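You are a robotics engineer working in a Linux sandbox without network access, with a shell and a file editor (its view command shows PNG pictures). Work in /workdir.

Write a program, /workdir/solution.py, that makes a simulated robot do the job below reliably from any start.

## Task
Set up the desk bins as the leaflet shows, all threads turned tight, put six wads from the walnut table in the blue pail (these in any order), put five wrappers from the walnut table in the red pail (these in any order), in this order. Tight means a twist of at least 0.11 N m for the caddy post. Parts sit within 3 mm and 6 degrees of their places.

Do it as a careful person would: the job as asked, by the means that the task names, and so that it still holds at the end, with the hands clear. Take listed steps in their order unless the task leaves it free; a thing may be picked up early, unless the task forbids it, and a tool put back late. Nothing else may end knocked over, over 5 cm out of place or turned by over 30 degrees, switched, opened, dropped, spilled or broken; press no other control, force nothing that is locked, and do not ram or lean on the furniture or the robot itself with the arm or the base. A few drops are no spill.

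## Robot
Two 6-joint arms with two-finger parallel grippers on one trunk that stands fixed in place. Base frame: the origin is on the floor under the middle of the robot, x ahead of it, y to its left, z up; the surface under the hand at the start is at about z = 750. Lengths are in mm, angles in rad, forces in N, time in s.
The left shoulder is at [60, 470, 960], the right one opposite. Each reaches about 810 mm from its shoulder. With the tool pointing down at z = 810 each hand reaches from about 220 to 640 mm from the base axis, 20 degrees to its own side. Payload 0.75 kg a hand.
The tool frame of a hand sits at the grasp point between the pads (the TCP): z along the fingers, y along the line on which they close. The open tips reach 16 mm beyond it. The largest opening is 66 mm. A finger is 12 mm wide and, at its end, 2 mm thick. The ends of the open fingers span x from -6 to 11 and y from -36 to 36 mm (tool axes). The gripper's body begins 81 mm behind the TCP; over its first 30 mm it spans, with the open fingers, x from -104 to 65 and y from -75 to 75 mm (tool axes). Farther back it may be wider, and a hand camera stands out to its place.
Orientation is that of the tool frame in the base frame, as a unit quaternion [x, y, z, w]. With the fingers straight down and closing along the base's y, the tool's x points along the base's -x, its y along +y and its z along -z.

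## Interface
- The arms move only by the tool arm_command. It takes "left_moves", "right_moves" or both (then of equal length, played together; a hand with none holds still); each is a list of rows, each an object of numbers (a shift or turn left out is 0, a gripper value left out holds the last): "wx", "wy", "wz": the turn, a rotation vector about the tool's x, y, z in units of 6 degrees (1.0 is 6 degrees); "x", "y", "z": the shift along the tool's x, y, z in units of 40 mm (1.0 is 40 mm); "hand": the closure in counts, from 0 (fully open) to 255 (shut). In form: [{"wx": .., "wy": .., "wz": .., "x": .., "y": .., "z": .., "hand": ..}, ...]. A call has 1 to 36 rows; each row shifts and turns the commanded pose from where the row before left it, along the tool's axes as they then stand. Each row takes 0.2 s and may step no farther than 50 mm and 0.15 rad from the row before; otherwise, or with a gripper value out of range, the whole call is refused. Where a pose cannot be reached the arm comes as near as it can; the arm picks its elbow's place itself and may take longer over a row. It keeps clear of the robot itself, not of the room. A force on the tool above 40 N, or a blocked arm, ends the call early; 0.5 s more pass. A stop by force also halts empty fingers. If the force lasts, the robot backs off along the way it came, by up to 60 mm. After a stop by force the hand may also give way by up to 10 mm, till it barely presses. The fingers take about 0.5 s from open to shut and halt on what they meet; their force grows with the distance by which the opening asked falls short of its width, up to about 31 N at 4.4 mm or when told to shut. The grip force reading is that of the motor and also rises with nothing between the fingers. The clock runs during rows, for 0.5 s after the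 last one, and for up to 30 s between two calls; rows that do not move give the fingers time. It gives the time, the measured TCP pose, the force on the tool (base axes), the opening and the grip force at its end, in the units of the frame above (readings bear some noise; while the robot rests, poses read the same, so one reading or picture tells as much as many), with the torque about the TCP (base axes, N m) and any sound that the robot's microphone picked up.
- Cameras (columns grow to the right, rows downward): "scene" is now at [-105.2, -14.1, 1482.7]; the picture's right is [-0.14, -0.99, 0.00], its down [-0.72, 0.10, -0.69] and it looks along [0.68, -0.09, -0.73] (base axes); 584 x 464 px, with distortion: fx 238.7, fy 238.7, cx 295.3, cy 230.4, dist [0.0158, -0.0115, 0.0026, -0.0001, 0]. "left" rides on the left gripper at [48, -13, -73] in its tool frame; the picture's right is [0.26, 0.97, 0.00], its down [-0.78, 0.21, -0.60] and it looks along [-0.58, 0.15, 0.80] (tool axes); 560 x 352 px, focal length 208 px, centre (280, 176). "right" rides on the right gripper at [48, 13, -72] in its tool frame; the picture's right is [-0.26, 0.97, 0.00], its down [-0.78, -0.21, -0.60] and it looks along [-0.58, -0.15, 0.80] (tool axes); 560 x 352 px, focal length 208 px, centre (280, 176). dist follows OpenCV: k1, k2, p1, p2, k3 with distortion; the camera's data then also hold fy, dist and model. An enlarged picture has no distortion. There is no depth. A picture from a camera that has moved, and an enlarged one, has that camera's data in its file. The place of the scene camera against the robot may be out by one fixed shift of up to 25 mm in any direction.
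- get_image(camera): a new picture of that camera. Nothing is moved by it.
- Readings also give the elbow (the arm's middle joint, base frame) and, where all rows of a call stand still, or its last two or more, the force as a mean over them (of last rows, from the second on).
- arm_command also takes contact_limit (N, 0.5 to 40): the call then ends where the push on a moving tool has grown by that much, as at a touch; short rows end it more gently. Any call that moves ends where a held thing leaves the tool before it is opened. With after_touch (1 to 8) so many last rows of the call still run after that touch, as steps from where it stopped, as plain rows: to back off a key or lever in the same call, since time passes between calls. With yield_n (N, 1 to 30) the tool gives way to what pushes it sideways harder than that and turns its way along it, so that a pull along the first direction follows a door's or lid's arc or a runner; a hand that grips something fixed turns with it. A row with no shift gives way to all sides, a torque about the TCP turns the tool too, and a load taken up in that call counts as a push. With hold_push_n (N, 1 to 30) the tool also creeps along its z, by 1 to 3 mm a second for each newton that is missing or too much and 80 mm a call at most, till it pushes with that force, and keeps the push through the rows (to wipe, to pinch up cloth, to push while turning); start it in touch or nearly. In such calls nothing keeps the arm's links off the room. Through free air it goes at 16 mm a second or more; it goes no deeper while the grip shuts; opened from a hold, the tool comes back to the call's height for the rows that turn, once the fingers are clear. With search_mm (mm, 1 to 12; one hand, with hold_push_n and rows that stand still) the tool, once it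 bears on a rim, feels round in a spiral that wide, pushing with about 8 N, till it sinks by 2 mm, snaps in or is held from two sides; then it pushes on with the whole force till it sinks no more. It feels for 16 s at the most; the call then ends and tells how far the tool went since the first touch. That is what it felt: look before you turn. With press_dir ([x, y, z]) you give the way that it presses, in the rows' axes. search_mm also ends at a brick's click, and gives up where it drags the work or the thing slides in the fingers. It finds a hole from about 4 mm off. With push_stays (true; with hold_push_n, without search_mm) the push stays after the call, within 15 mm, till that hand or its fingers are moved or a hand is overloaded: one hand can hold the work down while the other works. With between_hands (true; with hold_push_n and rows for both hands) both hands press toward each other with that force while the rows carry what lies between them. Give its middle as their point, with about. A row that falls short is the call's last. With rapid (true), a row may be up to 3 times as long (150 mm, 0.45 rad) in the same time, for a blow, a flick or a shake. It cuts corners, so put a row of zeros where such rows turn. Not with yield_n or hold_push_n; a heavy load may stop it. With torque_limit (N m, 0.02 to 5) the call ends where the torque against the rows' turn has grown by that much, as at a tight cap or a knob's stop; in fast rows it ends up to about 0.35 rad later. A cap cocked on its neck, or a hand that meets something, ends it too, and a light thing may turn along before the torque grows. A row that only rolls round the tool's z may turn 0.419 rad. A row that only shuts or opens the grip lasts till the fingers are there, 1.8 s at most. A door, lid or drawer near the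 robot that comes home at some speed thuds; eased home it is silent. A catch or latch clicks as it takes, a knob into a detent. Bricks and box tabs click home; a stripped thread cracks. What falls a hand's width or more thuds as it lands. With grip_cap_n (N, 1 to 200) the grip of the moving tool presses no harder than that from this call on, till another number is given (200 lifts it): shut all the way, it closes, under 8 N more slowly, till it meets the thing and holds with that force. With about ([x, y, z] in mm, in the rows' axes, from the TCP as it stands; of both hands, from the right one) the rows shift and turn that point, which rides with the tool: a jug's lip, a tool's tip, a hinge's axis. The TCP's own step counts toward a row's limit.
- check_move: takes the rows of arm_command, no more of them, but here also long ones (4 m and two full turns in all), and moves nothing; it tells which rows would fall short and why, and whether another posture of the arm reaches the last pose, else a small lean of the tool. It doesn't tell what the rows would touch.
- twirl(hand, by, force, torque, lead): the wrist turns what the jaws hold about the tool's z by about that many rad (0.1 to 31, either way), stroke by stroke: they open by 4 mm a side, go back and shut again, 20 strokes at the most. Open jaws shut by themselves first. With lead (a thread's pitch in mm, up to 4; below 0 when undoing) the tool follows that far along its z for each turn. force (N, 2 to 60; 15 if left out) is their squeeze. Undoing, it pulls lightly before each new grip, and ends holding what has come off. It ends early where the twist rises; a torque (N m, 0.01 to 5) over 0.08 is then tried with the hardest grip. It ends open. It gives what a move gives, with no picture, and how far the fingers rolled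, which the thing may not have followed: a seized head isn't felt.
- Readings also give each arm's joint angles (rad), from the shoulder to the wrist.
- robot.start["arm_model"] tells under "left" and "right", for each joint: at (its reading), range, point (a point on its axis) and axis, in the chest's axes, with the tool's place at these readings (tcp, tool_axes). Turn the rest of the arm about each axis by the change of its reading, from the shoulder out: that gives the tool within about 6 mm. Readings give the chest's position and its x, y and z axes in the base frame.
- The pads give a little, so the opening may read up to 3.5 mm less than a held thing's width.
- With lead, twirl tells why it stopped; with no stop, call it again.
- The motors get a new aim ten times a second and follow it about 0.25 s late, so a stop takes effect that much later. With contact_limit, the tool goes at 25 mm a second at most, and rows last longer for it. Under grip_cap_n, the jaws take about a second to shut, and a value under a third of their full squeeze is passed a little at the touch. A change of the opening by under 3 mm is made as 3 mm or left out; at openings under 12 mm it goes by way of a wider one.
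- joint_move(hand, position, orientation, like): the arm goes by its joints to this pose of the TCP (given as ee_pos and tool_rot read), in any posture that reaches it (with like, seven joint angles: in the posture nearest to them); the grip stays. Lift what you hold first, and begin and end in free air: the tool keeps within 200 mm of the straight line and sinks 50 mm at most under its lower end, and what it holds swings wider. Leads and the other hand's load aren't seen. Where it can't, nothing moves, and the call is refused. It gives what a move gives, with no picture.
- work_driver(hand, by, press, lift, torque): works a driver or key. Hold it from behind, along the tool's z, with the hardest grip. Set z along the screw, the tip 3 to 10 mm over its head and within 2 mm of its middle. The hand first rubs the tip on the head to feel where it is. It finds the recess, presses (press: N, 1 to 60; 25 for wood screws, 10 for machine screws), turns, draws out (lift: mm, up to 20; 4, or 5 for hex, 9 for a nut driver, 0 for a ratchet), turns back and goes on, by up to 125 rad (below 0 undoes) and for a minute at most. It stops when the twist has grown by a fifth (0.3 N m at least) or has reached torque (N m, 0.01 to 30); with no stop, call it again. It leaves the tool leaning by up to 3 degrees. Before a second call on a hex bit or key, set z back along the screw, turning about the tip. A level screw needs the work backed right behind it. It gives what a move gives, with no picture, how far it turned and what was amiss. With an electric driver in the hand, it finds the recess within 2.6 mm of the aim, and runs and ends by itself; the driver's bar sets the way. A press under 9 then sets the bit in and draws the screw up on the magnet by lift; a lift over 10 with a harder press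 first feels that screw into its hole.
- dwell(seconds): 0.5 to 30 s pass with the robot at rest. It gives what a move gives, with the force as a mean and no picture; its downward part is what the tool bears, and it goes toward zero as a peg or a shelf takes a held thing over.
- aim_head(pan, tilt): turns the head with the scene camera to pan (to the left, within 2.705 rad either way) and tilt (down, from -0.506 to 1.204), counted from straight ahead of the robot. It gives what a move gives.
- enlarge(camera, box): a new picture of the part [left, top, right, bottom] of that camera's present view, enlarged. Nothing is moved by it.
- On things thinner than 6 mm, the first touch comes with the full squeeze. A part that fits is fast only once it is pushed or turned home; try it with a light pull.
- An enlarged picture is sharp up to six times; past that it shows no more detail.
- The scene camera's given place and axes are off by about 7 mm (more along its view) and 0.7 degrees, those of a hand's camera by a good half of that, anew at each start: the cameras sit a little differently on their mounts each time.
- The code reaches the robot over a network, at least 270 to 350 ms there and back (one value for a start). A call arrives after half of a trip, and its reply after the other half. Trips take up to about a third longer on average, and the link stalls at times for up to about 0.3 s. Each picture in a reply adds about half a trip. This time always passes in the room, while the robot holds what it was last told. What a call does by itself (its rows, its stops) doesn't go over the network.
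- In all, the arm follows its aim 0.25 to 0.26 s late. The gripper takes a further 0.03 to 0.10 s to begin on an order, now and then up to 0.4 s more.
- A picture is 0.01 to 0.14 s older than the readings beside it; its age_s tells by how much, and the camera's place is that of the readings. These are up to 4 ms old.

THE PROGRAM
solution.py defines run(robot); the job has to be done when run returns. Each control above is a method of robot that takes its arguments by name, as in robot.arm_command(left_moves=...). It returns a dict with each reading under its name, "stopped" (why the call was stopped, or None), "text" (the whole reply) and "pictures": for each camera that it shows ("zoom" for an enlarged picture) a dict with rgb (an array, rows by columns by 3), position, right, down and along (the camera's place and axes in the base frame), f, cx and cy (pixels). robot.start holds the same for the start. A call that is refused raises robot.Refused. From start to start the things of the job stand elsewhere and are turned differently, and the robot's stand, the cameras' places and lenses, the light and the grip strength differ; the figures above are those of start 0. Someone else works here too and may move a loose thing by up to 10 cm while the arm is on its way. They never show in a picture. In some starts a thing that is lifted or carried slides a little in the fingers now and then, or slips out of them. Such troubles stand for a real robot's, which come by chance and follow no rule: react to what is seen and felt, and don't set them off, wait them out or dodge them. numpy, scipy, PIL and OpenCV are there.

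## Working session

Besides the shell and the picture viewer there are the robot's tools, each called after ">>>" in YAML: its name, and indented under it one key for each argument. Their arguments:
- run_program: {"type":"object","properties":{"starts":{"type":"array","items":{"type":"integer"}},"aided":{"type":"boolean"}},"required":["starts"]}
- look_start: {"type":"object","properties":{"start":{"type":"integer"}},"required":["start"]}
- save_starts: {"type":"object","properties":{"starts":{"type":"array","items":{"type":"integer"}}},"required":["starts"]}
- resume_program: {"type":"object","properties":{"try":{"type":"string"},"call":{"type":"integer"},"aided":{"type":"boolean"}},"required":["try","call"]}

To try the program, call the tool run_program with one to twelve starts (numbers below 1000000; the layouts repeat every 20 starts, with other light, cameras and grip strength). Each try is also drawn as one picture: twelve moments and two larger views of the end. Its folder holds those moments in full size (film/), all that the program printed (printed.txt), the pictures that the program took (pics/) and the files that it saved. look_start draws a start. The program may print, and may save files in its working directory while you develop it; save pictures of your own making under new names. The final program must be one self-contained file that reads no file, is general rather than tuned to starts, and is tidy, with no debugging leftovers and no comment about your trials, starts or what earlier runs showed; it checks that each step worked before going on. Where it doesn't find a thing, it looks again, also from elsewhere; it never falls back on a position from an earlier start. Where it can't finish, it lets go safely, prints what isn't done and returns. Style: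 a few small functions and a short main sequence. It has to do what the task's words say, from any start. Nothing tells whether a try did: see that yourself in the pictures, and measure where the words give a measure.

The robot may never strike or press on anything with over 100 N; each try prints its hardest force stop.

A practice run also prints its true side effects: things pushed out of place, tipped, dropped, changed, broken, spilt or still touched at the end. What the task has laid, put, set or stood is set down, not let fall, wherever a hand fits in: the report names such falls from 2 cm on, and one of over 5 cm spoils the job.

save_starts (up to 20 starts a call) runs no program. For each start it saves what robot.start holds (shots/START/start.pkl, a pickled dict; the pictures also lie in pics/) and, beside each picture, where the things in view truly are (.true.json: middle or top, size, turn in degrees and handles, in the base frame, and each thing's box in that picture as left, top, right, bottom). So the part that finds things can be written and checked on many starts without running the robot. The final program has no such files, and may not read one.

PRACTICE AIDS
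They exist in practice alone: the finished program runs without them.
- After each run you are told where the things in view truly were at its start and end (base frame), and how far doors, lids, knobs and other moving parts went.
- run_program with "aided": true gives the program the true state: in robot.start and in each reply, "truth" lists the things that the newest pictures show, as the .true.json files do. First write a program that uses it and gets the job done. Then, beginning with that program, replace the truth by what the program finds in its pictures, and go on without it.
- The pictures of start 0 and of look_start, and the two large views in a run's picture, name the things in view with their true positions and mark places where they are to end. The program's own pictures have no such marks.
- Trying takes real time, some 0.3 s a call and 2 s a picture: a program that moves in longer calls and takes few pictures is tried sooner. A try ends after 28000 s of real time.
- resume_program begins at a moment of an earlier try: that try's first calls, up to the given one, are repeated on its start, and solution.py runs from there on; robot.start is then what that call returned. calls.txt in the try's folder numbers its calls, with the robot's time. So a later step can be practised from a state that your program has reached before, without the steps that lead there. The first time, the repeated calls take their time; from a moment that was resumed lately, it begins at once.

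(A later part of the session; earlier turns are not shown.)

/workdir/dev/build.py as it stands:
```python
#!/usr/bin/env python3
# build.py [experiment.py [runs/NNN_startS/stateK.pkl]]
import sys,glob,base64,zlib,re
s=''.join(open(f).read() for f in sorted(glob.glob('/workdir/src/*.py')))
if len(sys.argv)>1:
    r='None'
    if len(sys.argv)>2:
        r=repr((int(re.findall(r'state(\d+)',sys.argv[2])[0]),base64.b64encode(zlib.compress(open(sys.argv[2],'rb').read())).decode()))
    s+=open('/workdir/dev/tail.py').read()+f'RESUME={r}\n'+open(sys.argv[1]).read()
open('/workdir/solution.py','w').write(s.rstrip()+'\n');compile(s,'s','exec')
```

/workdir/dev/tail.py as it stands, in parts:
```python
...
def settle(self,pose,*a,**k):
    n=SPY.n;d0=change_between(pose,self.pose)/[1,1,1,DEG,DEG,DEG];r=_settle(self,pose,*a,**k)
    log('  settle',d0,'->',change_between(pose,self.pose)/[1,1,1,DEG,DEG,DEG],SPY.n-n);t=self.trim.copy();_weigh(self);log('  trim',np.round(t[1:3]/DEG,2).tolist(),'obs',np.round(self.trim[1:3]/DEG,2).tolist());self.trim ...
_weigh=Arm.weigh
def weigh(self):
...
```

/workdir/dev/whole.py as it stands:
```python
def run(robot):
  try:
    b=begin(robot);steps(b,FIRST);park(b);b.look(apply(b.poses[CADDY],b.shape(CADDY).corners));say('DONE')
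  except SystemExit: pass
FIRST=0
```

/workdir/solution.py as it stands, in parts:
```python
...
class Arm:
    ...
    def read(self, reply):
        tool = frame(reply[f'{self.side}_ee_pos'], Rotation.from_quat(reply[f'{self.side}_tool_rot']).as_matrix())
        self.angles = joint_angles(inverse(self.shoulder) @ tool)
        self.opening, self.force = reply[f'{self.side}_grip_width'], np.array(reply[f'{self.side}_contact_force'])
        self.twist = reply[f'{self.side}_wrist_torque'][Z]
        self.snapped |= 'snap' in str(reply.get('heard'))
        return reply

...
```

```bash
cd /workdir && cat src/30_vision.py
```

```text
# ---------------------------------------------------------------- seeing

HUES = {'red': (-5, 14, 0.42), 'orange': (25, 11, 0.58), 'yellow': (54, 16, 0.35),
        'green': (130, 35, 0.25), 'blue': (217, 18, 0.45)}  # hue, its spread, least saturation
ON_TABLE = np.array([30, 30, 0.01, 1e-5, 1e-5, 0.3])  # how far a pose may differ from its guess
AHEAD = np.array([5, 0.01, 0.01, 1e-5, 1e-5, 1e-5])
FREE = np.array([30, 30, 30, 0.3, 0.3, 0.3])


class View:
    """A picture and the pose of its camera; hidden marks the pixels that show the robot's fingers."""

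    def __init__(self, picture, pose):
        self.rgb = cv2.GaussianBlur(picture['rgb'].astype(np.float32), (0, 0), 0.9)
        self.hsv = cv2.cvtColor(self.rgb, cv2.COLOR_RGB2HSV)
        self.f, self.centre, self.pose = picture['f'], np.array([picture['cx'], picture['cy']]) - 0.5, pose
        self.hidden = np.zeros(self.rgb.shape[:2], np.uint8)
        self.masks = {}

    def project(self, points):
        local = (points - self.pose[:3, 3]) @ self.pose[:3, :3]
        return self.centre + self.f * local[..., :2] / np.maximum(local[..., 2:], 5)

    def at_height(self, pixels, z):
        ray = np.insert((np.asarray(pixels) - self.centre) / self.f, 2, 1, axis=-1) @ self.pose[:3, :3].T
        return self.pose[:3, 3] + ray * (z - self.pose[2, 3]) / np.minimum(ray[..., 2:], -0.05)

    def scale(self, points):
        """Pixels to the mm."""
        return self.f / np.maximum((points - self.pose[:3, 3]) @ self.pose[:3, 2], 5)

    def mask(self, colour):
        if colour not in self.masks:
            hue, saturation, value = cv2.split(self.hsv)
            if colour == 'any':
                mask = value >= 0
            elif colour in ('grey', 'lit'):
                mask = (saturation < 0.42) & (self.rgb[..., 0] - self.rgb[..., 2] < 0.08 * value + 1)
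            else:
                middle, spread, least = HUES[colour]
                mask = (abs((hue - middle + 180) % 360 - 180) < spread) & (saturation > least) & (value > 14)
            self.masks[colour] = (mask & (self.hidden == 0)).astype(np.uint8)
        return self.masks[colour]

    def cover(self, points, image=None, value=1):
        """Paints the convex hull of the points."""
        image = np.zeros_like(self.hidden) if image is None else image
        hull = cv2.convexHull(np.clip(self.project(points) * 16, -1e6, 1e6).round().astype(np.int32))
        return cv2.fillConvexPoly(image, hull, value, shift=4)

    def silhouette(self, part, pose, colour=None, above=0):
        image = np.zeros_like(self.hidden)
        for piece in (piece for piece in part.pieces if piece.colour != 'lit'):
            area = self.cover(apply(pose, piece.above(above)))
            if piece.window is not None:
                area &= self.cover(apply(pose, piece.window))
            image[area > 0] = not piece.hole and colour in (None, piece.colour)
        return image


def sample(image, pixels, outside=0):
    pixels = pixels.astype(np.float32)
    return cv2.remap(image, pixels[..., 0], pixels[..., 1], cv2.INTER_LINEAR, borderValue=outside)


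def depth_in(hull, pixels):
    """How far the pixels lie inside a convex polygon."""
    along = unit(np.roll(hull, -1, 0) - hull)
    inward = np.stack([-along[:, 1], along[:, 0]], 1)
    return (pixels @ inward.T - (hull * inward).sum(1)).min(1)


def hull_of(view, points):
    pixels = view.project(points)
    order = cv2.convexHull(pixels.astype(np.float32), returnPoints=False)[:, 0]
    return order, pixels[order]


def outline(view, part, pose):
    """For each piece: its colour, the points on its visible outline and their outward normals in the picture."""
    hulls = {piece: hull_of(view, apply(pose, piece.corners)) for piece in part.pieces}
    for index, (piece, (order, hull)) in enumerate(hulls.items()):
        steps = np.roll(hull, -1, 0) - hull
        ends = np.cumsum(np.linalg.norm(steps, axis=1))
        places = np.interp(np.linspace(0, ends[-1], int(np.clip(ends[-1] / 5, 24, 160)), endpoint=False),
                           np.r_[0, ends], np.arange(len(ends) + 1))
        side = places.astype(int)
        corners = piece.corners[order]
        points = corners[side] + (np.roll(corners, -1, 0) - corners)[side] * (places - side)[:, None]
        normals = unit(np.stack([steps[side, 1], -steps[side, 0]], 1))
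        pixels = view.project(apply(pose, points))
        seen = points[:, 2] >= part.sunk
        if piece.window is None:
            covers = [cover for other, (_, cover) in hulls.items() if other is not piece and other.window is None]
        else:
            seen &= depth_in(hull_of(view, apply(pose, piece.window))[1], pixels) > 2
            covers = [hull_of(view, apply(pose, other.above(points[0, 2])))[1] for other in part.pieces[index:]
                      if other.window is None and other.corners[:, 2].max() > points[0, 2] + 1]
        for cover in covers:
            seen &= depth_in(cover, pixels) < -1
        if seen.any() and piece.colour != 'cover':
            yield piece.colour, points[seen], normals[seen] * (-1 if piece.hole else 1)


def find_edges(view, colour, pixels, normals, reach):
    """Seeks the edge of a colour along each normal; gives where it is, whether it was found, and whether it is in view."""
    offsets = np.arange(-reach - 3, reach + 3.1, 0.5)
    line = pixels[:, None] + normals[:, None] * offsets[:, None]
    across = 1.5 * np.stack([-normals[:, 1], normals[:, 0]], 1)[:, None]
    rgb = sum(sample(view.rgb, line + k * across) for k in (-1, 0, 1)) / 3
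    steps, inside = rgb[:, 5:-7] - rgb[:, 7:-5], sample(view.mask(colour).astype(np.float32), line)
    slope = steps.mean(2) if colour == 'lit' else np.linalg.norm(steps, axis=2)
    apart = 1 if colour == 'lit' else 1 - 0.8 * inside[:, 12:]
    free = sample((view.hidden == 0).astype(np.float32), line) > 0.99
    free = free[:, :-12] & free[:, 12:] & free[:, 6:-6]
    offsets = offsets[6:-6]
    score = slope * inside[:, :-12] * apart * free * np.exp(-0.5 * (offsets / reach) ** 2)
    score = score[:, 1:-1] * (slope[:, 1:-1] >= np.maximum(slope[:, :-2], slope[:, 2:]))
    best, rows = score.argmax(1) + 1, np.arange(len(pixels))
    before, peak, after = (slope[rows, best + k] for k in (-1, 0, 1))
    offset = offsets[best] + 0.25 * (before - after) / np.minimum(before - 2 * peak + after, -1e-6)
    return pixels + normals * offset[:, None], score.max(1) > 0.5, free[:, len(offsets) // 2]


def fit(sights, guess, spread, reaches=(7, 4, 2, 1.2), edges=outline):
    """Draws the outline of a shape onto the edges in the pictures; sights are pairs of a view and the shape.

    Gives the pose and the share of the visible outline that lies on an edge.
    """
    pose, share = guess, 0.0
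    if getattr(sights[0][1], 'round', False):
        spread = np.r_[spread[:5], 1e-5]
    for reach in reaches:
        matches, in_view = [], 0
        for view, shape in sights:
            for colour, points, normals in edges(view, shape, pose):
                placed = apply(pose, points)
                span = float(np.clip(reach * np.median(view.scale(placed)), 2, 40))
                targets, found, free = find_edges(view, colour, view.project(placed), normals, span)
                matches.append((view, points[found], normals[found], targets[found], span))
                in_view += free.sum()
        for _ in range(4):
            normal, gradient, close = np.diag(spread ** -2.0), change_between(pose, guess) / spread ** 2, 0
            for view, points, normals, targets, span in matches:
                placed = apply(pose, points)
                pixels, scale = view.project(placed), view.scale(placed)
                miss = ((targets - pixels) * normals).sum(1)
                outward = -((pixels - view.centre) * normals).sum(1) / view.f
                pull = np.column_stack([normals, outward]) @ view.pose[:3, :3].T * scale[:, None]
                rows = np.hstack([pull, np.cross(placed - pose[:3, 3], pull)])
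                weight = 0.3 / (1 + (miss / max(0.7, span / 4)) ** 2)
                normal += rows.T @ (rows * weight[:, None])
                gradient += rows.T @ (weight * miss)
                close += (abs(miss) < np.maximum(1.2, 0.7 * scale)).sum()
            pose = nudged(pose, np.linalg.solve(normal, gradient))
            share = close / max(in_view, 30)
    return pose, share


def best_shift(view, part, pose, slack):
    """Slides the part's silhouette over the mask of its colour; gives the best score and the pose there."""
    middle = apply(pose, [0, 0, part.height / 2])
    margin = int(np.clip(5 * view.scale(middle), 2, 12))
    shape, whole = view.silhouette(part, pose, part.colour, part.sunk), view.silhouette(part, pose, part.colour)
    around = cv2.dilate(shape, np.ones((2 * margin + 1,) * 2, np.uint8))
    if shape.sum() < 20:
        return -1.0, pose
    x, y, width, height = cv2.boundingRect(around)
    around &= 1 - whole
    template = (shape / shape.sum() - 0.7 * around / max(around.sum(), 1))[y:y + height, x:x + width]
    pad = int(slack * view.scale(middle)) + 1
    mask = np.pad(view.mask(part.colour), pad)[y:y + height + 2 * pad, x:x + width + 2 * pad]
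    scores = cv2.matchTemplate(mask.astype(np.float32), template.astype(np.float32), cv2.TM_CCORR)
    _, score, _, peak = cv2.minMaxLoc(scores)
    moved = view.at_height(view.project(middle) + np.array(peak) - pad, middle[2])
    return score, slide(*(moved - middle)) @ pose


def blobs(view, mask, z, least_area):
    """The middles, at height z, of the mask's patches that are at least so large (mm^2)."""
    _, _, stats, middles = cv2.connectedComponentsWithStats(mask)
    points = view.at_height(middles[1:], z)
    return points[stats[1:, cv2.CC_STAT_AREA] > least_area * view.scale(points) ** 2]


def search(view, part, guesses, slack):
    """The best match of a part near any of the guessed poses, and its score."""
    score, pose = max((best_shift(view, part, guess, slack) for guess in guesses), key=lambda found: found[0], default=(-1, None))
    return (score, pose) if pose is None else best_shift(view, part, pose, 15)


def match(view, part, guess):
    """The pose of a part that is at the guess or near it; else None."""
    pose, share = fit([(view, part)], guess, ON_TABLE)
    if share < 0.6:
        pose, share = fit([(view, part)], search(view, part, [guess], 35)[1], ON_TABLE)
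    return pose if share > 0.5 else None


def find_owl(view, pose):
    """The pose of a pail with the yaw that its owl shows; None where the owl does not face the camera."""
    facing = on_table(*pose[:2, 3], np.arctan2(*(view.pose - pose)[1::-1, 3]) + np.pi / 2, pose[2, 3] - TABLE)
    degrees, z = np.meshgrid(np.arange(-75, 75.1, 0.5), np.arange(36, 92.0))
    wall = (48.8 + 0.077 * z)[..., None] * np.stack([np.sin(degrees * DEG), -np.cos(degrees * DEG), 0 * z], -1)
    rgb = sample(view.rgb, view.project(apply(facing, wall + z[..., None] * [0, 0, 1]))) + 1
    pattern = np.zeros(z.shape, np.float32)
    for middle, height, half_width, half_height, pale in OWL:
        pattern[np.hypot((degrees - middle) / half_width, (z - height) / half_height) < 1] = pale
    pattern = cv2.GaussianBlur(pattern, (0, 0), 1.5)[:, abs(degrees[0] + 5) < 18.1]
    scores = cv2.matchTemplate(rgb.min(2) / rgb.max(2), pattern, cv2.TM_CCOEFF_NORMED)[0]
    return facing @ spin(Z, (degrees[0, scores.argmax()] + 23) * DEG) if scores.max() > 0.6 else None


def stitch(tiles):
    """One picture from enlarged pictures that share a camera."""
    f = tiles[0]['f']
    corners = np.array([(np.array(corner) - [tile['cx'], tile['cy']]) * f / tile['f']
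                        for tile in tiles for corner in ((0, 0), tile['rgb'].shape[1::-1])])
    cx, cy = -corners.min(0)
    rgb = np.zeros((*np.ptp(corners, axis=0).astype(int)[::-1], 3), np.uint8)
    for tile in tiles:
        k = f / tile['f']
        warp = np.array([[k, 0, cx - 0.5 - k * (tile['cx'] - 0.5)], [0, k, cy - 0.5 - k * (tile['cy'] - 0.5)]])
        cv2.warpAffine(tile['rgb'], warp, rgb.shape[1::-1], rgb, borderMode=cv2.BORDER_TRANSPARENT)
    return dict(tiles[0], rgb=rgb, cx=cx, cy=cy)


def disc(diameter):
    return cv2.getStructuringElement(cv2.MORPH_ELLIPSE, (int(diameter) | 1,) * 2)


class TableMap:
    """A view redrawn as from straight above, at the height of the litter, without the parts that are known."""

    def __init__(self, view, xs, ys, known, whole_table=False):
        self.eye, self.cell = view.pose[:3, 3], 1.5 if whole_table else 0.5
        grid = np.meshgrid(np.arange(*xs, self.cell), np.arange(*ys, self.cell), [TABLE + 12], indexing='ij')
        self.points = np.stack(grid, -1)[:, :, 0]
        pixels = view.project(self.points)
        blur = 0.4 * self.cell * view.scale(self.points.mean((0, 1)))
        colour = np.log((8 if whole_table else 30) + sample(cv2.GaussianBlur(view.rgb, (0, 0), blur) if blur > 0.8 else view.rgb, pixels))
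        covered = view.hidden | (view.hsv[..., 2] < 0.5)
        for part, pose in known.items():
            covered |= view.silhouette(part, pose)
        self.open = 1 - cv2.dilate(sample(covered, pixels, 1), self.disc(13 if whole_table else 7))
        if whole_table:
            self.open &= self.between_edges(colour)
        self.light = colour.mean(2)
        grain = abs(self.light - cv2.GaussianBlur(self.light, (0, 0), 2.5))
        self.rough = (cv2.GaussianBlur(grain, (0, 0), 2) > (0.04 if whole_table else 0.025)) & self.open
        self.yellow = sample(view.mask('yellow'), pixels)
        self.bare = self.open & (1 - cv2.morphologyEx(self.rough, cv2.MORPH_OPEN, self.disc(10)))

    def disc(self, diameter):
        return disc(diameter / self.cell)

    def between_edges(self, colour):
        """Marks the columns between the table's left and right edge."""
        ys = self.points[0, :, 1]
        steps = np.linalg.norm(np.roll(colour, 4, 1) - np.roll(colour, -4, 1), axis=2)
        edges = ys[np.ma.median(np.ma.array(steps, mask=self.open == 0), axis=0).filled(1) > 0.13]
        return (ys > max(edges[edges < -430], default=-np.inf)) & (ys < min(edges[edges > 430], default=np.inf))

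    def leaflet(self):
        """Points on the largest patterned thing at the back of the table."""
        behind = (self.points[..., 0] > 640) & (abs(self.points[..., 1]) < 470)
        _, labels, stats, _ = cv2.connectedComponentsWithStats(self.rough & behind)
        cells = labels == 1 + np.argmax(np.r_[stats[1:, cv2.CC_STAT_AREA], 0])
        return self.points[cells & (cells.sum() > 2500)][:, :2]

    def litter(self):
        """The kind and pose of each crumpled thing."""
        solid = cv2.morphologyEx(self.rough | self.yellow & self.open, cv2.MORPH_CLOSE, self.disc(8))
        count, labels = cv2.connectedComponents(cv2.morphologyEx(solid, cv2.MORPH_OPEN, self.disc(19)))
        for label in range(1, count):
            patch = labels == label
            around = self.light[(cv2.dilate(patch.astype(np.uint8), self.disc(22)) > patch) & (self.open > 0)]
            for cells in self.split(np.argwhere(patch)):
                points, yellow, light = (layer[tuple(cells.T)] for layer in (self.points, self.yellow, self.light))
                middle = points.mean(0)
                smear = 5 * (middle - self.eye)[:2] / (middle - self.eye)[2]
                sizes, axes = np.linalg.eigh(np.cov(points[:, :2].T) - np.outer(smear, smear))
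                pale = len(around) and np.percentile(light, 85) > np.median(around) + 0.05
                if len(cells) * self.cell ** 2 > 600 and sizes[1] < 28 ** 2 and (pale or yellow.mean() > 0.22):
                    yield 'wrapper' if yellow.mean() > 0.22 else 'wad', on_table(*middle[:2], np.arctan2(axes[1, 1], axes[0, 1]))

    def split(self, cells):
        """Parts a patch that is as large as two or three things."""
        count = int(len(cells) * self.cell ** 2 / 2400 + 0.4)
        if not 2 <= count <= 4:
            return [cells]
        labels = cv2.kmeans(cells.astype(np.float32), count, None, (cv2.TERM_CRITERIA_MAX_ITER, 20, 0), 3, cv2.KMEANS_PP_CENTERS)[1]
        return [cells[labels[:, 0] == k] for k in range(count)]

    def bare_spots(self, radius):
        """Places with nothing but table for that far round."""
        room = cv2.distanceTransform(np.pad(self.bare.astype(np.uint8), 1), cv2.DIST_L2, 5)[1:-1, 1:-1] * self.cell
        return self.points[::14, ::14][room[::14, ::14] > radius][:, :2]
```

```bash
cd /workdir && python3 - <<'E'
s=open('dev/tail.py').read()
s=s.replace("self.trim=t=settle\n","self.trim=t;return r\nArm.settle=settle\n")
open('dev/tail.py','w').write(s)
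E
python3 dev/build.py dev/whole.py && python3 -c "
import importlib.util,os
os.chdir('/tmp')
sp=importlib.util.spec_from_file_location('s','/workdir/solution.py');m=importlib.util.module_from_spec(sp);sp.loader.exec_module(m);print('ok')"; python3 -m pyflakes solution.py 2>/dev/null | head; cat dev/tr.sh dev/rs.sh; cat dev/pic.py
```

```text
ok
#!/bin/bash
# tr.sh RUN FROM TO [brief]
awk -F'[][]' -v a=$2 -v b=$3 '$2>=a && $2<=b' /workdir/runs/$1/trace.txt | grep -v "> examine\|= close_in\|= shift_to\|> release\|\]    joint" | if [ -n "$4" ]; then grep -v "settle" | awk '!/arm_c/ || /stopped|out of|sound|click/'; else cat; fi | sed 's/ \+/ /g; s/; the commanded pose.*//' | cut -c1-${W:-210}
#!/bin/bash
# rs.sh RUN STATE FIRST [LAST]
sed "s/^FIRST=0/FIRST=$3/; s/steps(b,FIRST)/steps(b,FIRST,${4:-99})/" dev/whole.py > /tmp/x.py; python3 dev/build.py /tmp/x.py runs/$1/state$2.pkl
#!/usr/bin/env python3
# pic.py RUN:CALL ... [cols]  -> /tmp/m.png of the enlarged pictures (or fit overlays with f prefix) of these calls
import sys,glob,cv2,numpy as np,os
ims=[];cols=3;W=int(os.environ.get('W',480))
for a in sys.argv[1:]:
    if ':' not in a: cols=int(a);continue
    run,cs=a.split(':')
    for c in cs.split(','):
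        if c[0]=='f':
            L=[cv2.imread(f) for f in sorted(glob.glob(f'/workdir/runs/{run}/fit{int(c[1:]):04d}_*.jpg'))]
        else:
            calls=[int(l.split()[0]) for l in open(f'/workdir/runs/{run}/calls.txt') if 'enlarge' in l]
            P=sorted(glob.glob(f'/workdir/runs/{run}/pics/*_zoom.png'),key=lambda f:int(os.path.basename(f).split('_')[0]))
            calls=calls[len(calls)-len(P):]
            L=[(255*(cv2.imread(P[calls.index(int(c))])/255.)**.75).astype(np.uint8)]
        for im in L:
            im=cv2.resize(im,(W,int(W*im.shape[0]/im.shape[1])),interpolation=cv2.INTER_AREA);cv2.putText(im,c,(4,16),0,.55,(0,255,0),2);ims.append(im)
h=max(i.shape[0] for i in ims);cols=min(cols,len(ims));M=np.zeros((-(-len(ims)//cols)*h,cols*W,3),np.uint8)
for k,i in enumerate(ims): M[k//cols*h:k//cols*h+i.shape[0],k%cols*W:k%cols*W+W]=i
if os.path.exists('/tmp/m.png'): os.remove('/tmp/m.png')
cv2.imwrite('/tmp/m.png',M)
```

>>> run_program:
  starts: [44,45,46,47]

```text
start 44: the program ran to its end; ended at 738 s after 403 calls; force stops 0; side effects: none; picture: runs/057_start44/film.png
truly, at the start (base frame, mm): bin caddy middle [576.0, -62.0, 765.0], turned 78.0 degrees; blue pail middle [616.0, 179.0, 810.0], turned -95.0 degrees; blue sign middle [469.0, -429.0, 779.0], turned -90.0 degrees; red pail middle [603.0, -310.0, 810.0], turned -94.0 degrees; red sign middle [434.0, -429.0, 779.0], turned -90.0 degrees; caddy post middle [504.0, -429.0, 834.0], turned 90.0 degrees; carrying knob middle [520.0, 459.0, 767.0], turned 32.0 degrees; yellow pail ring middle [763.0, 373.0, 758.0], turned -18.0 degrees; green pail ring middle [718.0, -512.0, 758.0], turned 29.0 degrees; wad middle [495.0, 191.0, 762.0], turned -63.0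 degrees; wad middle [411.0, -18.0, 761.0], turned 5.0 degrees; wad middle [346.0, -344.0, 762.0], turned -51.0 degrees; wad middle [265.0, -23.0, 763.0], turned -37.0 degrees; wad middle [388.0, 165.0, 763.0], turned -158.0 degrees; wad middle [466.0, -323.0, 763.0], turned 141.0 degrees; wrapper middle [393.0, -113.0, 760.0], turned 159.0 degrees
truly, at the end (base frame, mm): bin caddy middle [340.0, 11.0, 765.0], turned -89.0 degrees; blue pail middle [616.0, 179.0, 810.0], turned -95.0 degrees; blue sign middle [469.0, -429.0, 779.0], turned -90.0 degrees; red pail middle [603.0, -310.0, 810.0], turned -94.0 degrees; red sign middle [434.0, -429.0, 779.0], turned -90.0 degrees; caddy post middle [504.0, -429.0, 834.0], turned 90.0 degrees; carrying knob middle [520.0, 459.0, 767.0], turned 32.0 degrees; yellow pail ring middle [763.0, 373.0, 758.0], turned -18.0 degrees; green pail ring middle [718.0, -512.0, 758.0], turned 29.0 degrees; wad middle [327.0, 338.0, 763.0], turned 59.0 degrees; wad middle [282.0, 278.0, 763.0], turned -159.0 degrees; wad middle [365.0, 276.0, 761.0], turned 96.0 degrees; wad middle [392.0, 380.0, 762.0], turned 164.0 degrees; wad middle [466.0, -323.0, 763.0], turned 141.0 degrees; wrapper middle [376.0, -261.0, 759.0], turned -147.0 degrees; wrapper middle [325.0, -533.0, 760.0], turned 27.0 degrees
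[234] trouble fetch_caddy : the fingers missed the caddy
[315] trouble mount_post : the post is no longer where it was
[323] trouble mount_post : the post is no longer where it was
[331] trouble mount_post : the post is no longer where it was
[339] trouble mount_post : the post is no longer where it was
[347] trouble mount_post : the post is no longer where it was
[355] trouble mount_post : the post is no longer where it was
[363] trouble mount_post : the post is no longer where it was
[371] trouble mount_post : the post is no longer where it was
[379] trouble mount_post : the post is no longer where it was
[387] trouble mount_post : the post is no longer where it was
[395] trouble mount_post : the post is no longer where it was
[403] trouble mount_post : the post is no longer where it was
[403] FAILED attempt Trouble(Trouble('the post is no longer where it was'))

start 45: the program ran to its end; ended at 1648 s after 981 calls; force stops 0; side effects: none; picture: runs/057_start45/film.png
truly, at the start (base frame, mm): bin caddy middle [514.0, 153.0, 765.0], turned -85.0 degrees; blue pail middle [627.0, 412.0, 810.0], turned -114.0 degrees; blue sign middle [378.0, -298.0, 779.0], turned -112.0 degrees; red pail middle [602.0, -98.0, 810.0], turned -178.0 degrees; red sign middle [345.0, -285.0, 779.0], turned -112.0 degrees; caddy post middle [410.0, -311.0, 834.0], turned 68.0 degrees; carrying knob middle [511.0, 458.0, 767.0], turned -2.0 degrees; yellow pail ring middle [669.0, 641.0, 758.0], turned 74.0 degrees; green pail ring middle [730.0, -355.0, 758.0], turned 54.0 degrees; wad middle [424.0, 503.0, 761.0], turned 179.0 degrees; wad middle [683.0, 131.0, 763.0], turned -179.0 degrees; wad middle [301.0, -116.0, 763.0], turned -57.0 degrees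; wad middle [409.0, -102.0, 762.0], turned -87.0 degrees; wad middle [374.0, 84.0, 763.0], turned -53.0 degrees; wad middle [280.0, 174.0, 762.0], turned 161.0 degrees; wrapper middle [727.0, -218.0, 760.0], turned 16.0 degrees
truly, at the end (base frame, mm): bin caddy middle [339.0, -4.0, 765.0], turned -93.0 degrees; blue pail middle [355.0, 75.0, 818.0], turned -93.0 degrees; blue sign middle [283.0, 78.0, 779.0], turned -93.0 degrees; red pail middle [347.0, -87.0, 818.0], turned -94.0 degrees; red sign middle [273.0, -81.0, 779.0], turned -93.0 degrees; caddy post middle [353.0, -5.0, 842.0], turned -106.0 degrees; carrying knob middle [353.0, -5.0, 923.0], turned -97.0 degrees; yellow pail ring middle [355.0, 75.0, 874.0], turned -21.0 degrees; green pail ring middle [347.0, -87.0, 874.0], turned 50.0 degrees; wad middle [368.0, 67.0, 796.0], turned -180.0 degrees; blue pail top [355.0, 75.0, 762.0], turned -93.0 degrees; wad middle [364.0, 107.0, 779.0], turned 169.0 degrees; wad middle [362.0, 76.0, 774.0], turned -155.0 degrees; wad middle [324.0, 78.0, 776.0], turned 87.0 degrees; wad middle [334.0, 103.0, 795.0], turned -125.0 degrees; wrapper middle [349.0, -73.0, 772.0], turned 35.0 degrees
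[100] trouble fetch_caddy : the wrapper has slipped out of the fingers
[511] trouble owls_to_front 0.04 : the red pail's owl does not come to the front
[859] trouble bin_piece wrapper red pail : the wrapper has slipped out of the fingers
[877] trouble bin_piece wrapper red pail : the wrapper has slipped out of the fingers
[981] DONE

start 46: the program ran to its end; ended at 1550 s after 911 calls; force stops 0; side effects: none; picture: runs/057_start46/film.png
truly, at the start (base frame, mm): bin caddy middle [537.0, -57.0, 765.0], turned -89.0 degrees; blue pail middle [599.0, 182.0, 810.0], turned -94.0 degrees; blue sign middle [424.0, -507.0, 779.0], turned -109.0 degrees; red pail middle [665.0, -346.0, 810.0], turned -93.0 degrees; red sign middle [391.0, -495.0, 779.0], turned -109.0 degrees; caddy post middle [458.0, -518.0, 834.0], turned 71.0 degrees; carrying knob middle [568.0, 295.0, 767.0], turned 88.0 degrees; yellow pail ring middle [615.0, 453.0, 758.0], turned 149.0 degrees; green pail ring middle [673.0, -549.0, 758.0], turned -168.0 degrees; wad middle [673.0, -130.0, 762.0], turned 105.0 degrees; wad middle [409.0, -277.0, 762.0], turned -145.0 degrees; wad middle [305.0, -287.0, 763.0], turned 164.0 degrees; wad middle [346.0, 339.0, 763.0], turned -81.0 degrees; wad middle [272.0, 10.0, 761.0], turned 76.0 degrees; wad middle [320.0, -168.0, 763.0], turned 167.0 degrees; wrapper middle [361.0, 130.0, 760.0], turned -18.0 degrees
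truly, at the end (base frame, mm): bin caddy middle [339.0, 7.0, 765.0], turned -94.0 degrees; blue pail middle [361.0, 87.0, 818.0], turned -92.0 degrees; blue sign middle [284.0, 92.0, 779.0], turned -94.0 degrees; red pail middle [346.0, -72.0, 818.0], turned -93.0 degrees; red sign middle [272.0, -67.0, 779.0], turned -94.0 degrees; caddy post middle [353.0, 6.0, 842.0], turned 153.0 degrees; carrying knob middle [353.0, 6.0, 923.0], turned 24.0 degrees; yellow pail ring middle [361.0, 87.0, 874.0], turned 86.0 degrees; green pail ring middle [346.0, -72.0, 874.0], turned -77.0 degrees; wad middle [364.0, 88.0, 773.0], turned -148.0 degrees; blue pail top [361.0, 87.0, 762.0], turned -92.0 degrees; wad middle [349.0, 57.0, 778.0], turned 157.0 degrees; wad middle [343.0, 111.0, 779.0], turned 178.0 degrees; wad middle [387.0, 65.0, 785.0], turned 74.0 degrees; wad middle [357.0, 83.0, 797.0], turned 143.0 degrees; wad middle [385.0, 111.0, 783.0], turned 118.0 degrees
[911] DONE

start 47: the program ran to its end; ended at 1697 s after 1007 calls; force stops 0; side effects: none; picture: runs/057_start47/film.png
truly, at the start (base frame, mm): bin caddy middle [610.0, -118.0, 765.0], turned -90.0 degrees; blue pail middle [613.0, 124.0, 810.0], turned -83.0 degrees; blue sign middle [416.0, -510.0, 779.0], turned -65.0 degrees; red pail middle [559.0, -351.0, 810.0], turned 179.0 degrees; red sign middle [384.0, -525.0, 779.0], turned -65.0 degrees; caddy post middle [448.0, -496.0, 834.0], turned 115.0 degrees; carrying knob middle [292.0, -17.0, 767.0], turned 162.0 degrees; yellow pail ring middle [744.0, 297.0, 758.0], turned 163.0 degrees; green pail ring middle [685.0, -541.0, 758.0], turned 146.0 degrees; wad middle [371.0, 25.0, 763.0], turned 140.0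 degrees; wad middle [422.0, 138.0, 763.0], turned -146.0 degrees; wad middle [310.0, -293.0, 763.0], turned 75.0 degrees; wad middle [392.0, 293.0, 762.0], turned -84.0 degrees; wad middle [489.0, 64.0, 761.0], turned -12.0 degrees; wad middle [439.0, -302.0, 762.0], turned -151.0 degrees; wrapper middle [459.0, -159.0, 760.0], turned -77.0 degrees
truly, at the end (base frame, mm): bin caddy middle [330.0, -21.0, 765.0], turned -91.0 degrees; blue pail middle [346.0, 59.0, 818.0], turned -88.0 degrees; blue sign middle [271.0, 60.0, 779.0], turned -92.0 degrees; red pail middle [343.0, -99.0, 818.0], turned -91.0 degrees; red sign middle [268.0, -99.0, 779.0], turned -91.0 degrees; caddy post middle [344.0, -21.0, 842.0], turned -166.0 degrees; carrying knob middle [344.0, -21.0, 923.0], turned 41.0 degrees; yellow pail ring middle [346.0, 59.0, 874.0], turned 167.0 degrees; green pail ring middle [343.0, -99.0, 874.0], turned -124.0 degrees; wad middle [378.0, 49.0, 780.0], turned -101.0 degrees; blue pail top [346.0, 59.0, 762.0], turned -88.0 degrees; wad middle [314.0, 52.0, 778.0], turned 90.0 degrees; wad middle [347.0, 53.0, 773.0], turned 134.0 degrees; wad middle [350.0, 44.0, 800.0], turned -113.0 degrees; wad middle [355.0, 88.0, 774.0], turned 174.0 degrees; wad middle [335.0, 74.0, 793.0], turned -39.0 degrees
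[932] trouble bin_piece wrapper red pail : the fingers missed the wrapper
[1007] DONE
```

View /workdir/runs/057_start45/film.png

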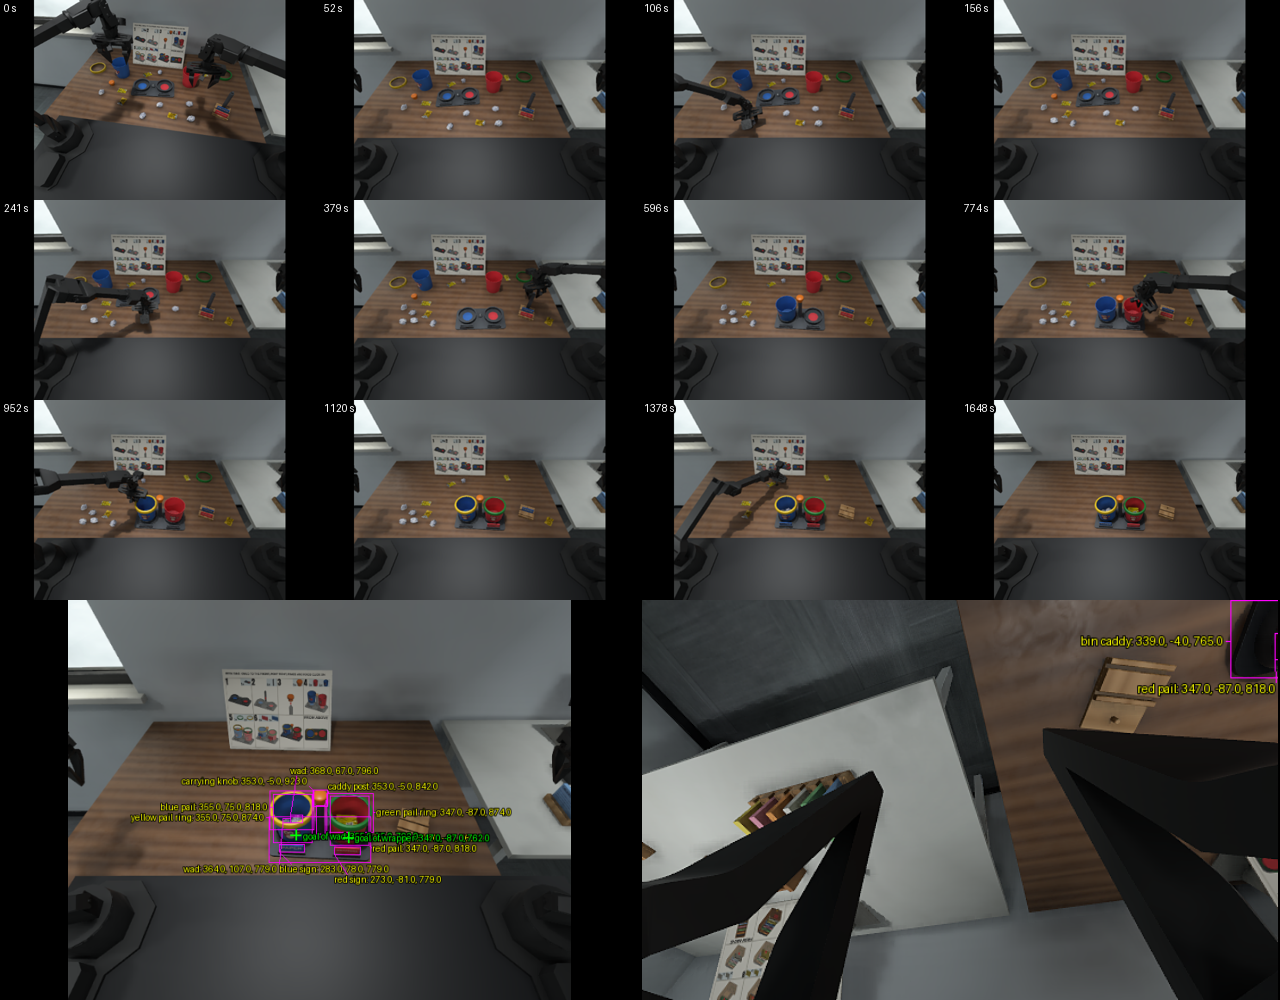

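```bash
cd /workdir; dev/tr.sh 057_start44 296 323 b; ls runs/057_start45; ls runs/057_start45/film
```

```text
[296] fit caddy <[343.2 4.1 750.5] y-89.4 t0.2> d [-0.6 -0.6 0.5 -0.2 0.1 0. ] share 0.92
[299] fit caddy <[344.1 4.4 749.6] y-89.5 t0.5> d [ 0.3 -0.3 -0.4 -0.2 -0.5 -0. ] share 0.92
[301] > calibrate right 5 40
[303] fit caddy <[342.5 3.9 750.5] y-89.2 t0.4> d [-1.2 -0.8 0.5 -0.3 0.2 0.2] share 0.89
[305] fit caddy <[343.7 5.1 749.8] y-89.4 t0.4> d [-0.1 0.4 -0.2 0.4 0.2 0. ] share 0.91
[307] fit caddy <[343.5 5.1 750.2] y-89.5 t0.1> d [-0.3 0.4 0.2 0.1 -0.1 -0.1] share 0.81
[309] fit caddy <[343.8 4.4 749. ] y-89.3 t0.5> d [ 0. -0.3 -1. 0.2 -0.5 0.1] share 0.89
[311] fit caddy <[343.5 3.5 750.5] y-89.4 t0.4> d [-0.3 -1.2 0.5 -0.4 0.1 0. ] share 0.92
[313] checkpoint calibrate the arms 313
[313] STEP screw the post tight
[313] > pick_for post . right a(12, 4, 4)
[313] > close_in right post . <[ 0. 0. 92.] y180.0 t0.0>
[315] fit post <[ 502.9 -437.4 758. ] y0.0 t0.0> d [ 0.3 -0.4 -0. 0. -0. 0. ] share 0.48
[315] fit post <[ 502.9 -437.4 758. ] y0.0 t0.0> d [ 0.3 -0.4 -0. 0. -0. 0. ] share 0.48
[315] ! examine the post is no longer where it was
[315] ! close_in the post is no longer where it was
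[315] ! pick_for the post is no longer where it was
[315] ## trouble mount_post : the post is no longer where it was
[315] checkpoint trouble 315
[315] > recover
[321] fit caddy <[343.7 4.7 750. ] y-89.4 t0.0> d [-0. -0. 0. 0. 0. -0.] share 0.97
[321] > pick_for post . right a(12, 4, 4)
[321] > close_in right post . <[ 0. 0. 92.] y-75.0 t0.0>
[323] fit post <[ 503.3 -437.9 758. ] y0.0 t0.0> d [ 0.7 -1. -0. 0. 0. 0. ] share 0.33
[323] fit post <[ 503.3 -438. 758. ] y0.0 t0.0> d [ 0.2 0. -0. 0. 0. 0. ] share 0.35
[323] ! examine the post is no longer where it was
[323] ! close_in the post is no longer where it was
[323] ! pick_for the post is no longer where it was
[323] ## trouble mount_post : the post is no longer where it was
[323] checkpoint trouble 323
[323] > recover
calls.txt
film
film.png
fit0010.pkl
fit0010_0.jpg
fit0014.pkl
fit0014_0.jpg
fit0022.pkl
fit0022_0.jpg
fit0024.pkl
fit0024_0.jpg
fit0026.pkl
fit0026_0.jpg
fit0028.pkl
fit0028_0.jpg
fit0030.pkl
fit0030_0.jpg
fit0040.pkl
fit0040_0.jpg
fit0042.pkl
fit0042_0.jpg
fit0044.pkl
fit0044_0.jpg
fit0046.pkl
fit0046_0.jpg
fit0048.pkl
fit0048_0.jpg
fit0106.pkl
fit0106_0.jpg
fit0158.pkl
fit0158_0.jpg
fit0171.pkl
fit0171_0.jpg
fit0173.pkl
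fit0173_0.jpg
fit0175.pkl
fit0175_0.jpg
fit0177.pkl
fit0177_0.jpg
fit0179.pkl
fit0179_0.jpg
fit0181.pkl
fit0181_0.jpg
fit0185.pkl
fit0185_0.jpg
fit0187.pkl
fit0187_0.jpg
fit0189.pkl
fit0189_0.jpg
fit0191.pkl
fit0191_0.jpg
fit0193.pkl
fit0193_0.jpg
fit0197.pkl
fit0197_0.jpg
fit0206.pkl
fit0206_0.jpg
fit0206_1.jpg
fit0208.pkl
fit0208_0.jpg
fit0208_1.jpg
fit0213.pkl
fit0213_0.jpg
fit0213_1.jpg
fit0254.pkl
fit0254_0.jpg
fit0255.pkl
fit0255_0.jpg
fit0257.pkl
fit0257_0.jpg
fit0259.pkl
fit0259_0.jpg
fit0266.pkl
fit0266_0.jpg
fit0268.pkl
fit0268_0.jpg
fit0268_1.jpg
fit0275.pkl
fit0275_0.jpg
fit0286.pkl
fit0286_0.jpg
fit0287.pkl
fit0287_0.jpg
fit0288.pkl
fit0288_0.jpg
fit0291.pkl
fit0291_0.jpg
fit0299.pkl
fit0299_0.jpg
fit0299_1.jpg
fit0301.pkl
fit0301_0.jpg
fit0301_1.jpg
fit0308.pkl
fit0308_0.jpg
fit0308_1.jpg
fit0312.pkl
fit0312_0.jpg
fit0312_1.jpg
fit0321.pkl
fit0321_0.jpg
fit0322.pkl
fit0322_0.jpg
fit0323.pkl
fit0323_0.jpg
fit0326.pkl
fit0326_0.jpg
fit0334.pkl
fit0334_0.jpg
fit0334_1.jpg
fit0336.pkl
fit0336_0.jpg
fit0336_1.jpg
fit0342.pkl
fit0342_0.jpg
fit0342_1.jpg
fit0346.pkl
fit0346_0.jpg
fit0346_1.jpg
fit0355.pkl
fit0355_0.jpg
fit0356.pkl
fit0356_0.jpg
fit0357.pkl
fit0357_0.jpg
fit0358.pkl
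fit0358_0.jpg
fit0361.pkl
fit0361_0.jpg
fit0372.pkl
fit0372_0.jpg
fit0375.pkl
fit0375_0.jpg
fit0386.pkl
fit0386_0.jpg
fit0389.pkl
fit0389_0.jpg
fit0400.pkl
fit0400_0.jpg
fit0401.pkl
fit0401_0.jpg
fit0404.pkl
fit0404_0.jpg
fit0415.pkl
fit0415_0.jpg
fit0418.pkl
fit0418_0.jpg
fit0429.pkl
fit0429_0.jpg
fit0432.pkl
fit0432_0.jpg
fit0443.pkl
fit0443_0.jpg
fit0446.pkl
fit0446_0.jpg
fit0458.pkl
fit0458_0.jpg
fit0461.pkl
fit0461_0.jpg
fit0472.pkl
fit0472_0.jpg
fit0475.pkl
fit0475_0.jpg
fit0486.pkl
fit0486_0.jpg
fit0489.pkl
fit0489_0.jpg
fit0500.pkl
fit0500_0.jpg
fit0503.pkl
fit0503_0.jpg
fit0517.pkl
fit0517_0.jpg
fit0518.pkl
fit0518_0.jpg
fit0519.pkl
fit0519_0.jpg
fit0520.pkl
fit0520_0.jpg
fit0523.pkl
fit0523_0.jpg
fit0534.pkl
fit0534_0.jpg
fit0537.pkl
fit0537_0.jpg
fit0545.pkl
fit0545_0.jpg
fit0545_1.jpg
fit0547.pkl
fit0547_0.jpg
fit0547_1.jpg
fit0549.pkl
fit0549_0.jpg
fit0549_1.jpg
fit0556.pkl
fit0556_0.jpg
fit0556_1.jpg
fit0560.pkl
fit0560_0.jpg
fit0560_1.jpg
fit0569.pkl
fit0569_0.jpg
fit0570.pkl
fit0570_0.jpg
fit0573.pkl
fit0573_0.jpg
fit0586.pkl
fit0586_0.jpg
fit0594.pkl
fit0594_0.jpg
fit0594_1.jpg
fit0596.pkl
fit0596_0.jpg
fit0596_1.jpg
fit0598.pkl
fit0598_0.jpg
fit0598_1.jpg
fit0604.pkl
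fit0604_0.jpg
fit0604_1.jpg
fit0608.pkl
fit0608_0.jpg
fit0608_1.jpg
fit0617.pkl
fit0617_0.jpg
fit0618.pkl
fit0618_0.jpg
fit0619.pkl
fit0619_0.jpg
fit0622.pkl
fit0622_0.jpg
fit0633.pkl
fit0633_0.jpg
fit0634.pkl
fit0634_0.jpg
fit0638.pkl
fit0638_0.jpg
fit0647.pkl
fit0647_0.jpg
fit0647_1.jpg
fit0649.pkl
fit0649_0.jpg
fit0649_1.jpg
fit0654.pkl
fit0654_0.jpg
fit0654_1.jpg
fit0658.pkl
fit0658_0.jpg
fit0658_1.jpg
fit0660.pkl
fit0660_0.jpg
fit0660_1.jpg
fit0668.pkl
fit0668_0.jpg
fit0668_1.jpg
fit0674.pkl
fit0674_0.jpg
fit0674_1.jpg
fit0683.pkl
fit0683_0.jpg
fit0684.pkl
fit0684_0.jpg
fit0688.pkl
fit0688_0.jpg
fit0697.pkl
fit0697_0.jpg
fit0697_1.jpg
fit0703.pkl
fit0703_0.jpg
fit0715.pkl
fit0715_0.jpg
fit0715_1.jpg
fit0717.pkl
fit0717_0.jpg
fit0717_1.jpg
fit0722.pkl
fit0722_0.jpg
fit0722_1.jpg
fit0728.pkl
fit0728_0.jpg
fit0728_1.jpg
fit0737.pkl
fit0737_0.jpg
fit0738.pkl
fit0738_0.jpg
fit0739.pkl
fit0739_0.jpg
fit0740.pkl
fit0740_0.jpg
fit0753.pkl
fit0753_0.jpg
fit0753_1.jpg
fit0769.pkl
fit0769_0.jpg
fit0769_1.jpg
fit0785.pkl
fit0785_0.jpg
fit0785_1.jpg
fit0800.pkl
fit0800_0.jpg
fit0800_1.jpg
fit0817.pkl
fit0817_0.jpg
fit0817_1.jpg
fit0836.pkl
fit0836_0.jpg
fit0836_1.jpg
fit0846.pkl
fit0846_0.jpg
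fit0865.pkl
fit0865_0.jpg
fit0883.pkl
fit0883_0.jpg
fit0897.pkl
fit0897_0.jpg
fit0897_1.jpg
fit0914.pkl
fit0914_0.jpg
fit0914_1.jpg
fit0932.pkl
fit0932_0.jpg
fit0932_1.jpg
fit0950.pkl
fit0950_0.jpg
fit0950_1.jpg
fit0970.pkl
fit0970_0.jpg
fit0970_1.jpg
fit0980.pkl
fit0980_0.jpg
pics
printed.txt
solution.py
state100.pkl
state171.pkl
state195.pkl
state255.pkl
state287.pkl
state322.pkl
state357.pkl
state50.pkl
state511.pkl
state534.pkl
state570.pkl
state581.pkl
state619.pkl
state630.pkl
state634.pkl
state684.pkl
state738.pkl
state740.pkl
state757.pkl
state773.pkl
state789.pkl
state804.pkl
state821.pkl
state840.pkl
state846.pkl
state859.pkl
state877.pkl
state901.pkl
state918.pkl
state936.pkl
state954.pkl
state974.pkl
state980.pkl
trace.txt
00_0s.png
01_52s.png
02_106s.png
03_156s.png
04_241s.png
05_379s.png
06_596s.png
07_774s.png
08_952s.png
09_1120s.png
10_1378s.png
11_1648s.png
```

```bash
cd /workdir && W=420 dev/pic.py 057_start45:981 057_start46:911 057_start47:1007 057_start44:f315,f323,f331 3; grep "fit post" runs/057_start44/trace.txt | cut -c1-150 | awk 'NR%2==1'; for s in 45 46 47; do grep "fit post" runs/057_start$s/trace.txt | head -1; done
```

```text
[315]   fit post <[ 502.9 -437.4  758. ] y0.0 t0.0> d [ 0.3 -0.4 -0.   0.  -0.   0. ] share 0.48
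[323]   fit post <[ 503.3 -437.9  758. ] y0.0 t0.0> d [ 0.7 -1.  -0.   0.   0.   0. ] share 0.33
[331]   fit post <[ 503.6 -437.5  758. ] y0.0 t0.0> d [ 1.  -0.4 -0.  -0.   0.   0. ] share 0.35
[339]   fit post <[ 502.4 -437.6  758. ] y0.0 t0.0> d [-0.3 -0.6 -0.  -0.   0.   0. ] share 0.40
[347]   fit post <[ 503.2 -437.1  758. ] y0.0 t0.0> d [ 0.5 -0.1 -0.   0.   0.   0. ] share 0.48
[355]   fit post <[ 503. -437.  758.] y-0.0 t0.0> d [ 0.4 -0.  -0.   0.   0.  -0. ] share 0.46
[363]   fit post <[ 503.7 -436.9  758. ] y-0.0 t0.0> d [ 1.1  0.  -0.   0.   0.  -0. ] share 0.45
[371]   fit post <[ 503.6 -437.8  758. ] y0.0 t0.0> d [ 1.1 -0.9 -0.  -0.  -0.   0. ] share 0.34
[379]   fit post <[ 502.5 -437.5  758. ] y0.0 t0.0> d [-0.3 -0.4 -0.  -0.   0.   0. ] share 0.41
[387]   fit post <[ 503.1 -436.6  758. ] y-0.0 t0.0> d [ 0.6  0.3 -0.   0.  -0.  -0. ] share 0.42
[395]   fit post <[ 503.2 -437.8  758. ] y-0.0 t0.0> d [ 0.5 -0.8 -0.   0.  -0.  -0. ] share 0.42
[403]   fit post <[ 503.4 -437.   758. ] y-0.0 t0.0> d [ 0.8 -0.1 -0.   0.  -0.  -0. ] share 0.35
[197]   fit post <[ 414.7 -302.   758. ] y0.0 t0.0> d [-0.8  0.3 -0.   0.  -0.   0. ] share 0.79
[175]   fit post <[ 458.2 -523.9  758. ] y0.0 t0.0> d [-1.7  0.2  0.  -0.   0.   0. ] share 1.00
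[238]   fit post <[ 462.3 -484.4  758. ] y0.0 t0.0> d [-2.6  1.2 -0.   0.  -0.   0. ] share 0.79
```

View /tmp/m.png

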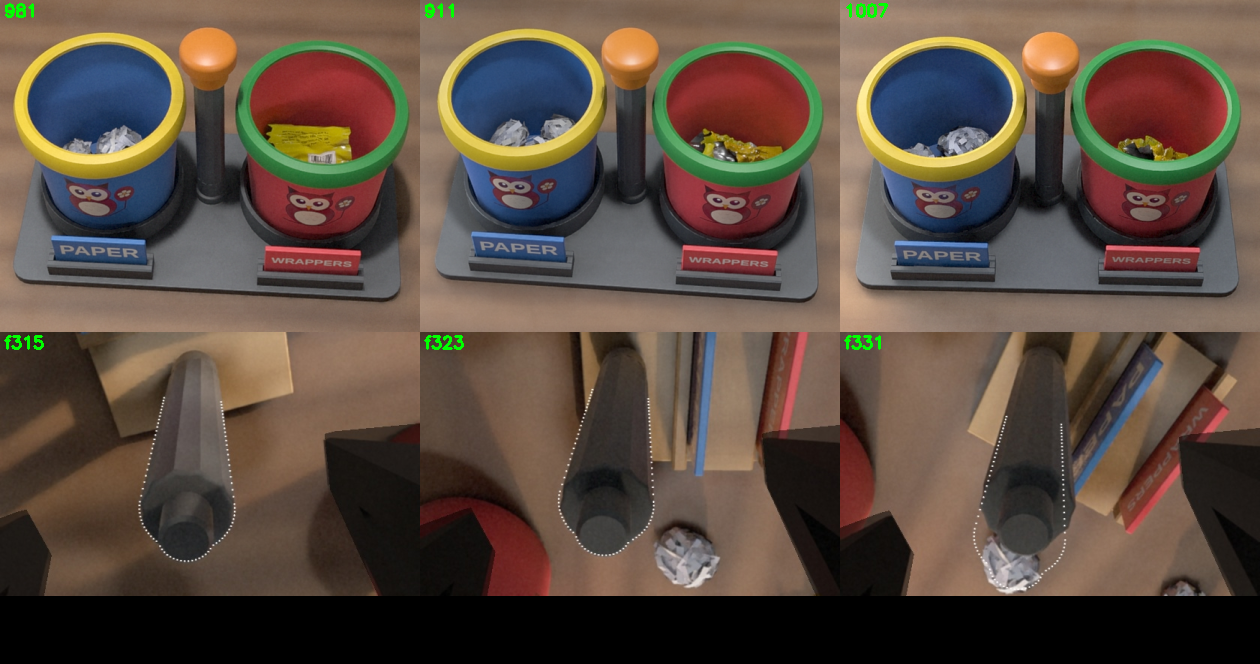

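```bash
cd /workdir && cat dev/off.py; python3 - <<'E'
exec(open('dev/off.py').read())
E
```

```text
exec(open('/workdir/dev/mksight.py').read().split("if __name__")[0])
np.set_printoptions(precision=2)
def state(run,n): return Up(open(f'runs/{run}/state{n}.pkl','rb')).load()
def refit_inputs(run,n,P=None):
    V,guess,a,k=pickle.load(open(f'runs/{run}/fit{n:04d}.pkl','rb'));P=P or pics(run);views=[]
    for pose,f,c,h in V:
        j=max((q for q in P if q<=n and abs(P[q]['f']-f)<1e-6 and abs(P[q]['cx']-.5-c[0])<1e-6));v=View(P[j],pose);v.hidden=cv2.imdecode(h,0);views.append(v)
    return views,guess,a,k
def bench_at(run,n):
    d=state(run,n);b=Bench.__new__(Bench);arms=[]
    for x in d.pop('arms'):
        a=Arm.__new__(Arm);vars(a).update(x);arms.append(a)
    vars(b).update(d);b.left,b.right=b.arms=tuple(arms);return b
def hand_view(arm,pic,opening=66):
    arm.opening=opening;arm.angles=joint_angles(inverse(arm.shoulder)@camera_pose(pic)@inverse(arm.given_mount))
    return arm.hide(View(pic,arm.pose@nudged(arm.mount,arm.error[11:])))
def overview_at(run,n,b,P=None):
    P=P or pics(run);return View(stitch([P[n],P[n+1],P[n+2]]),b.wide['pose'])
```

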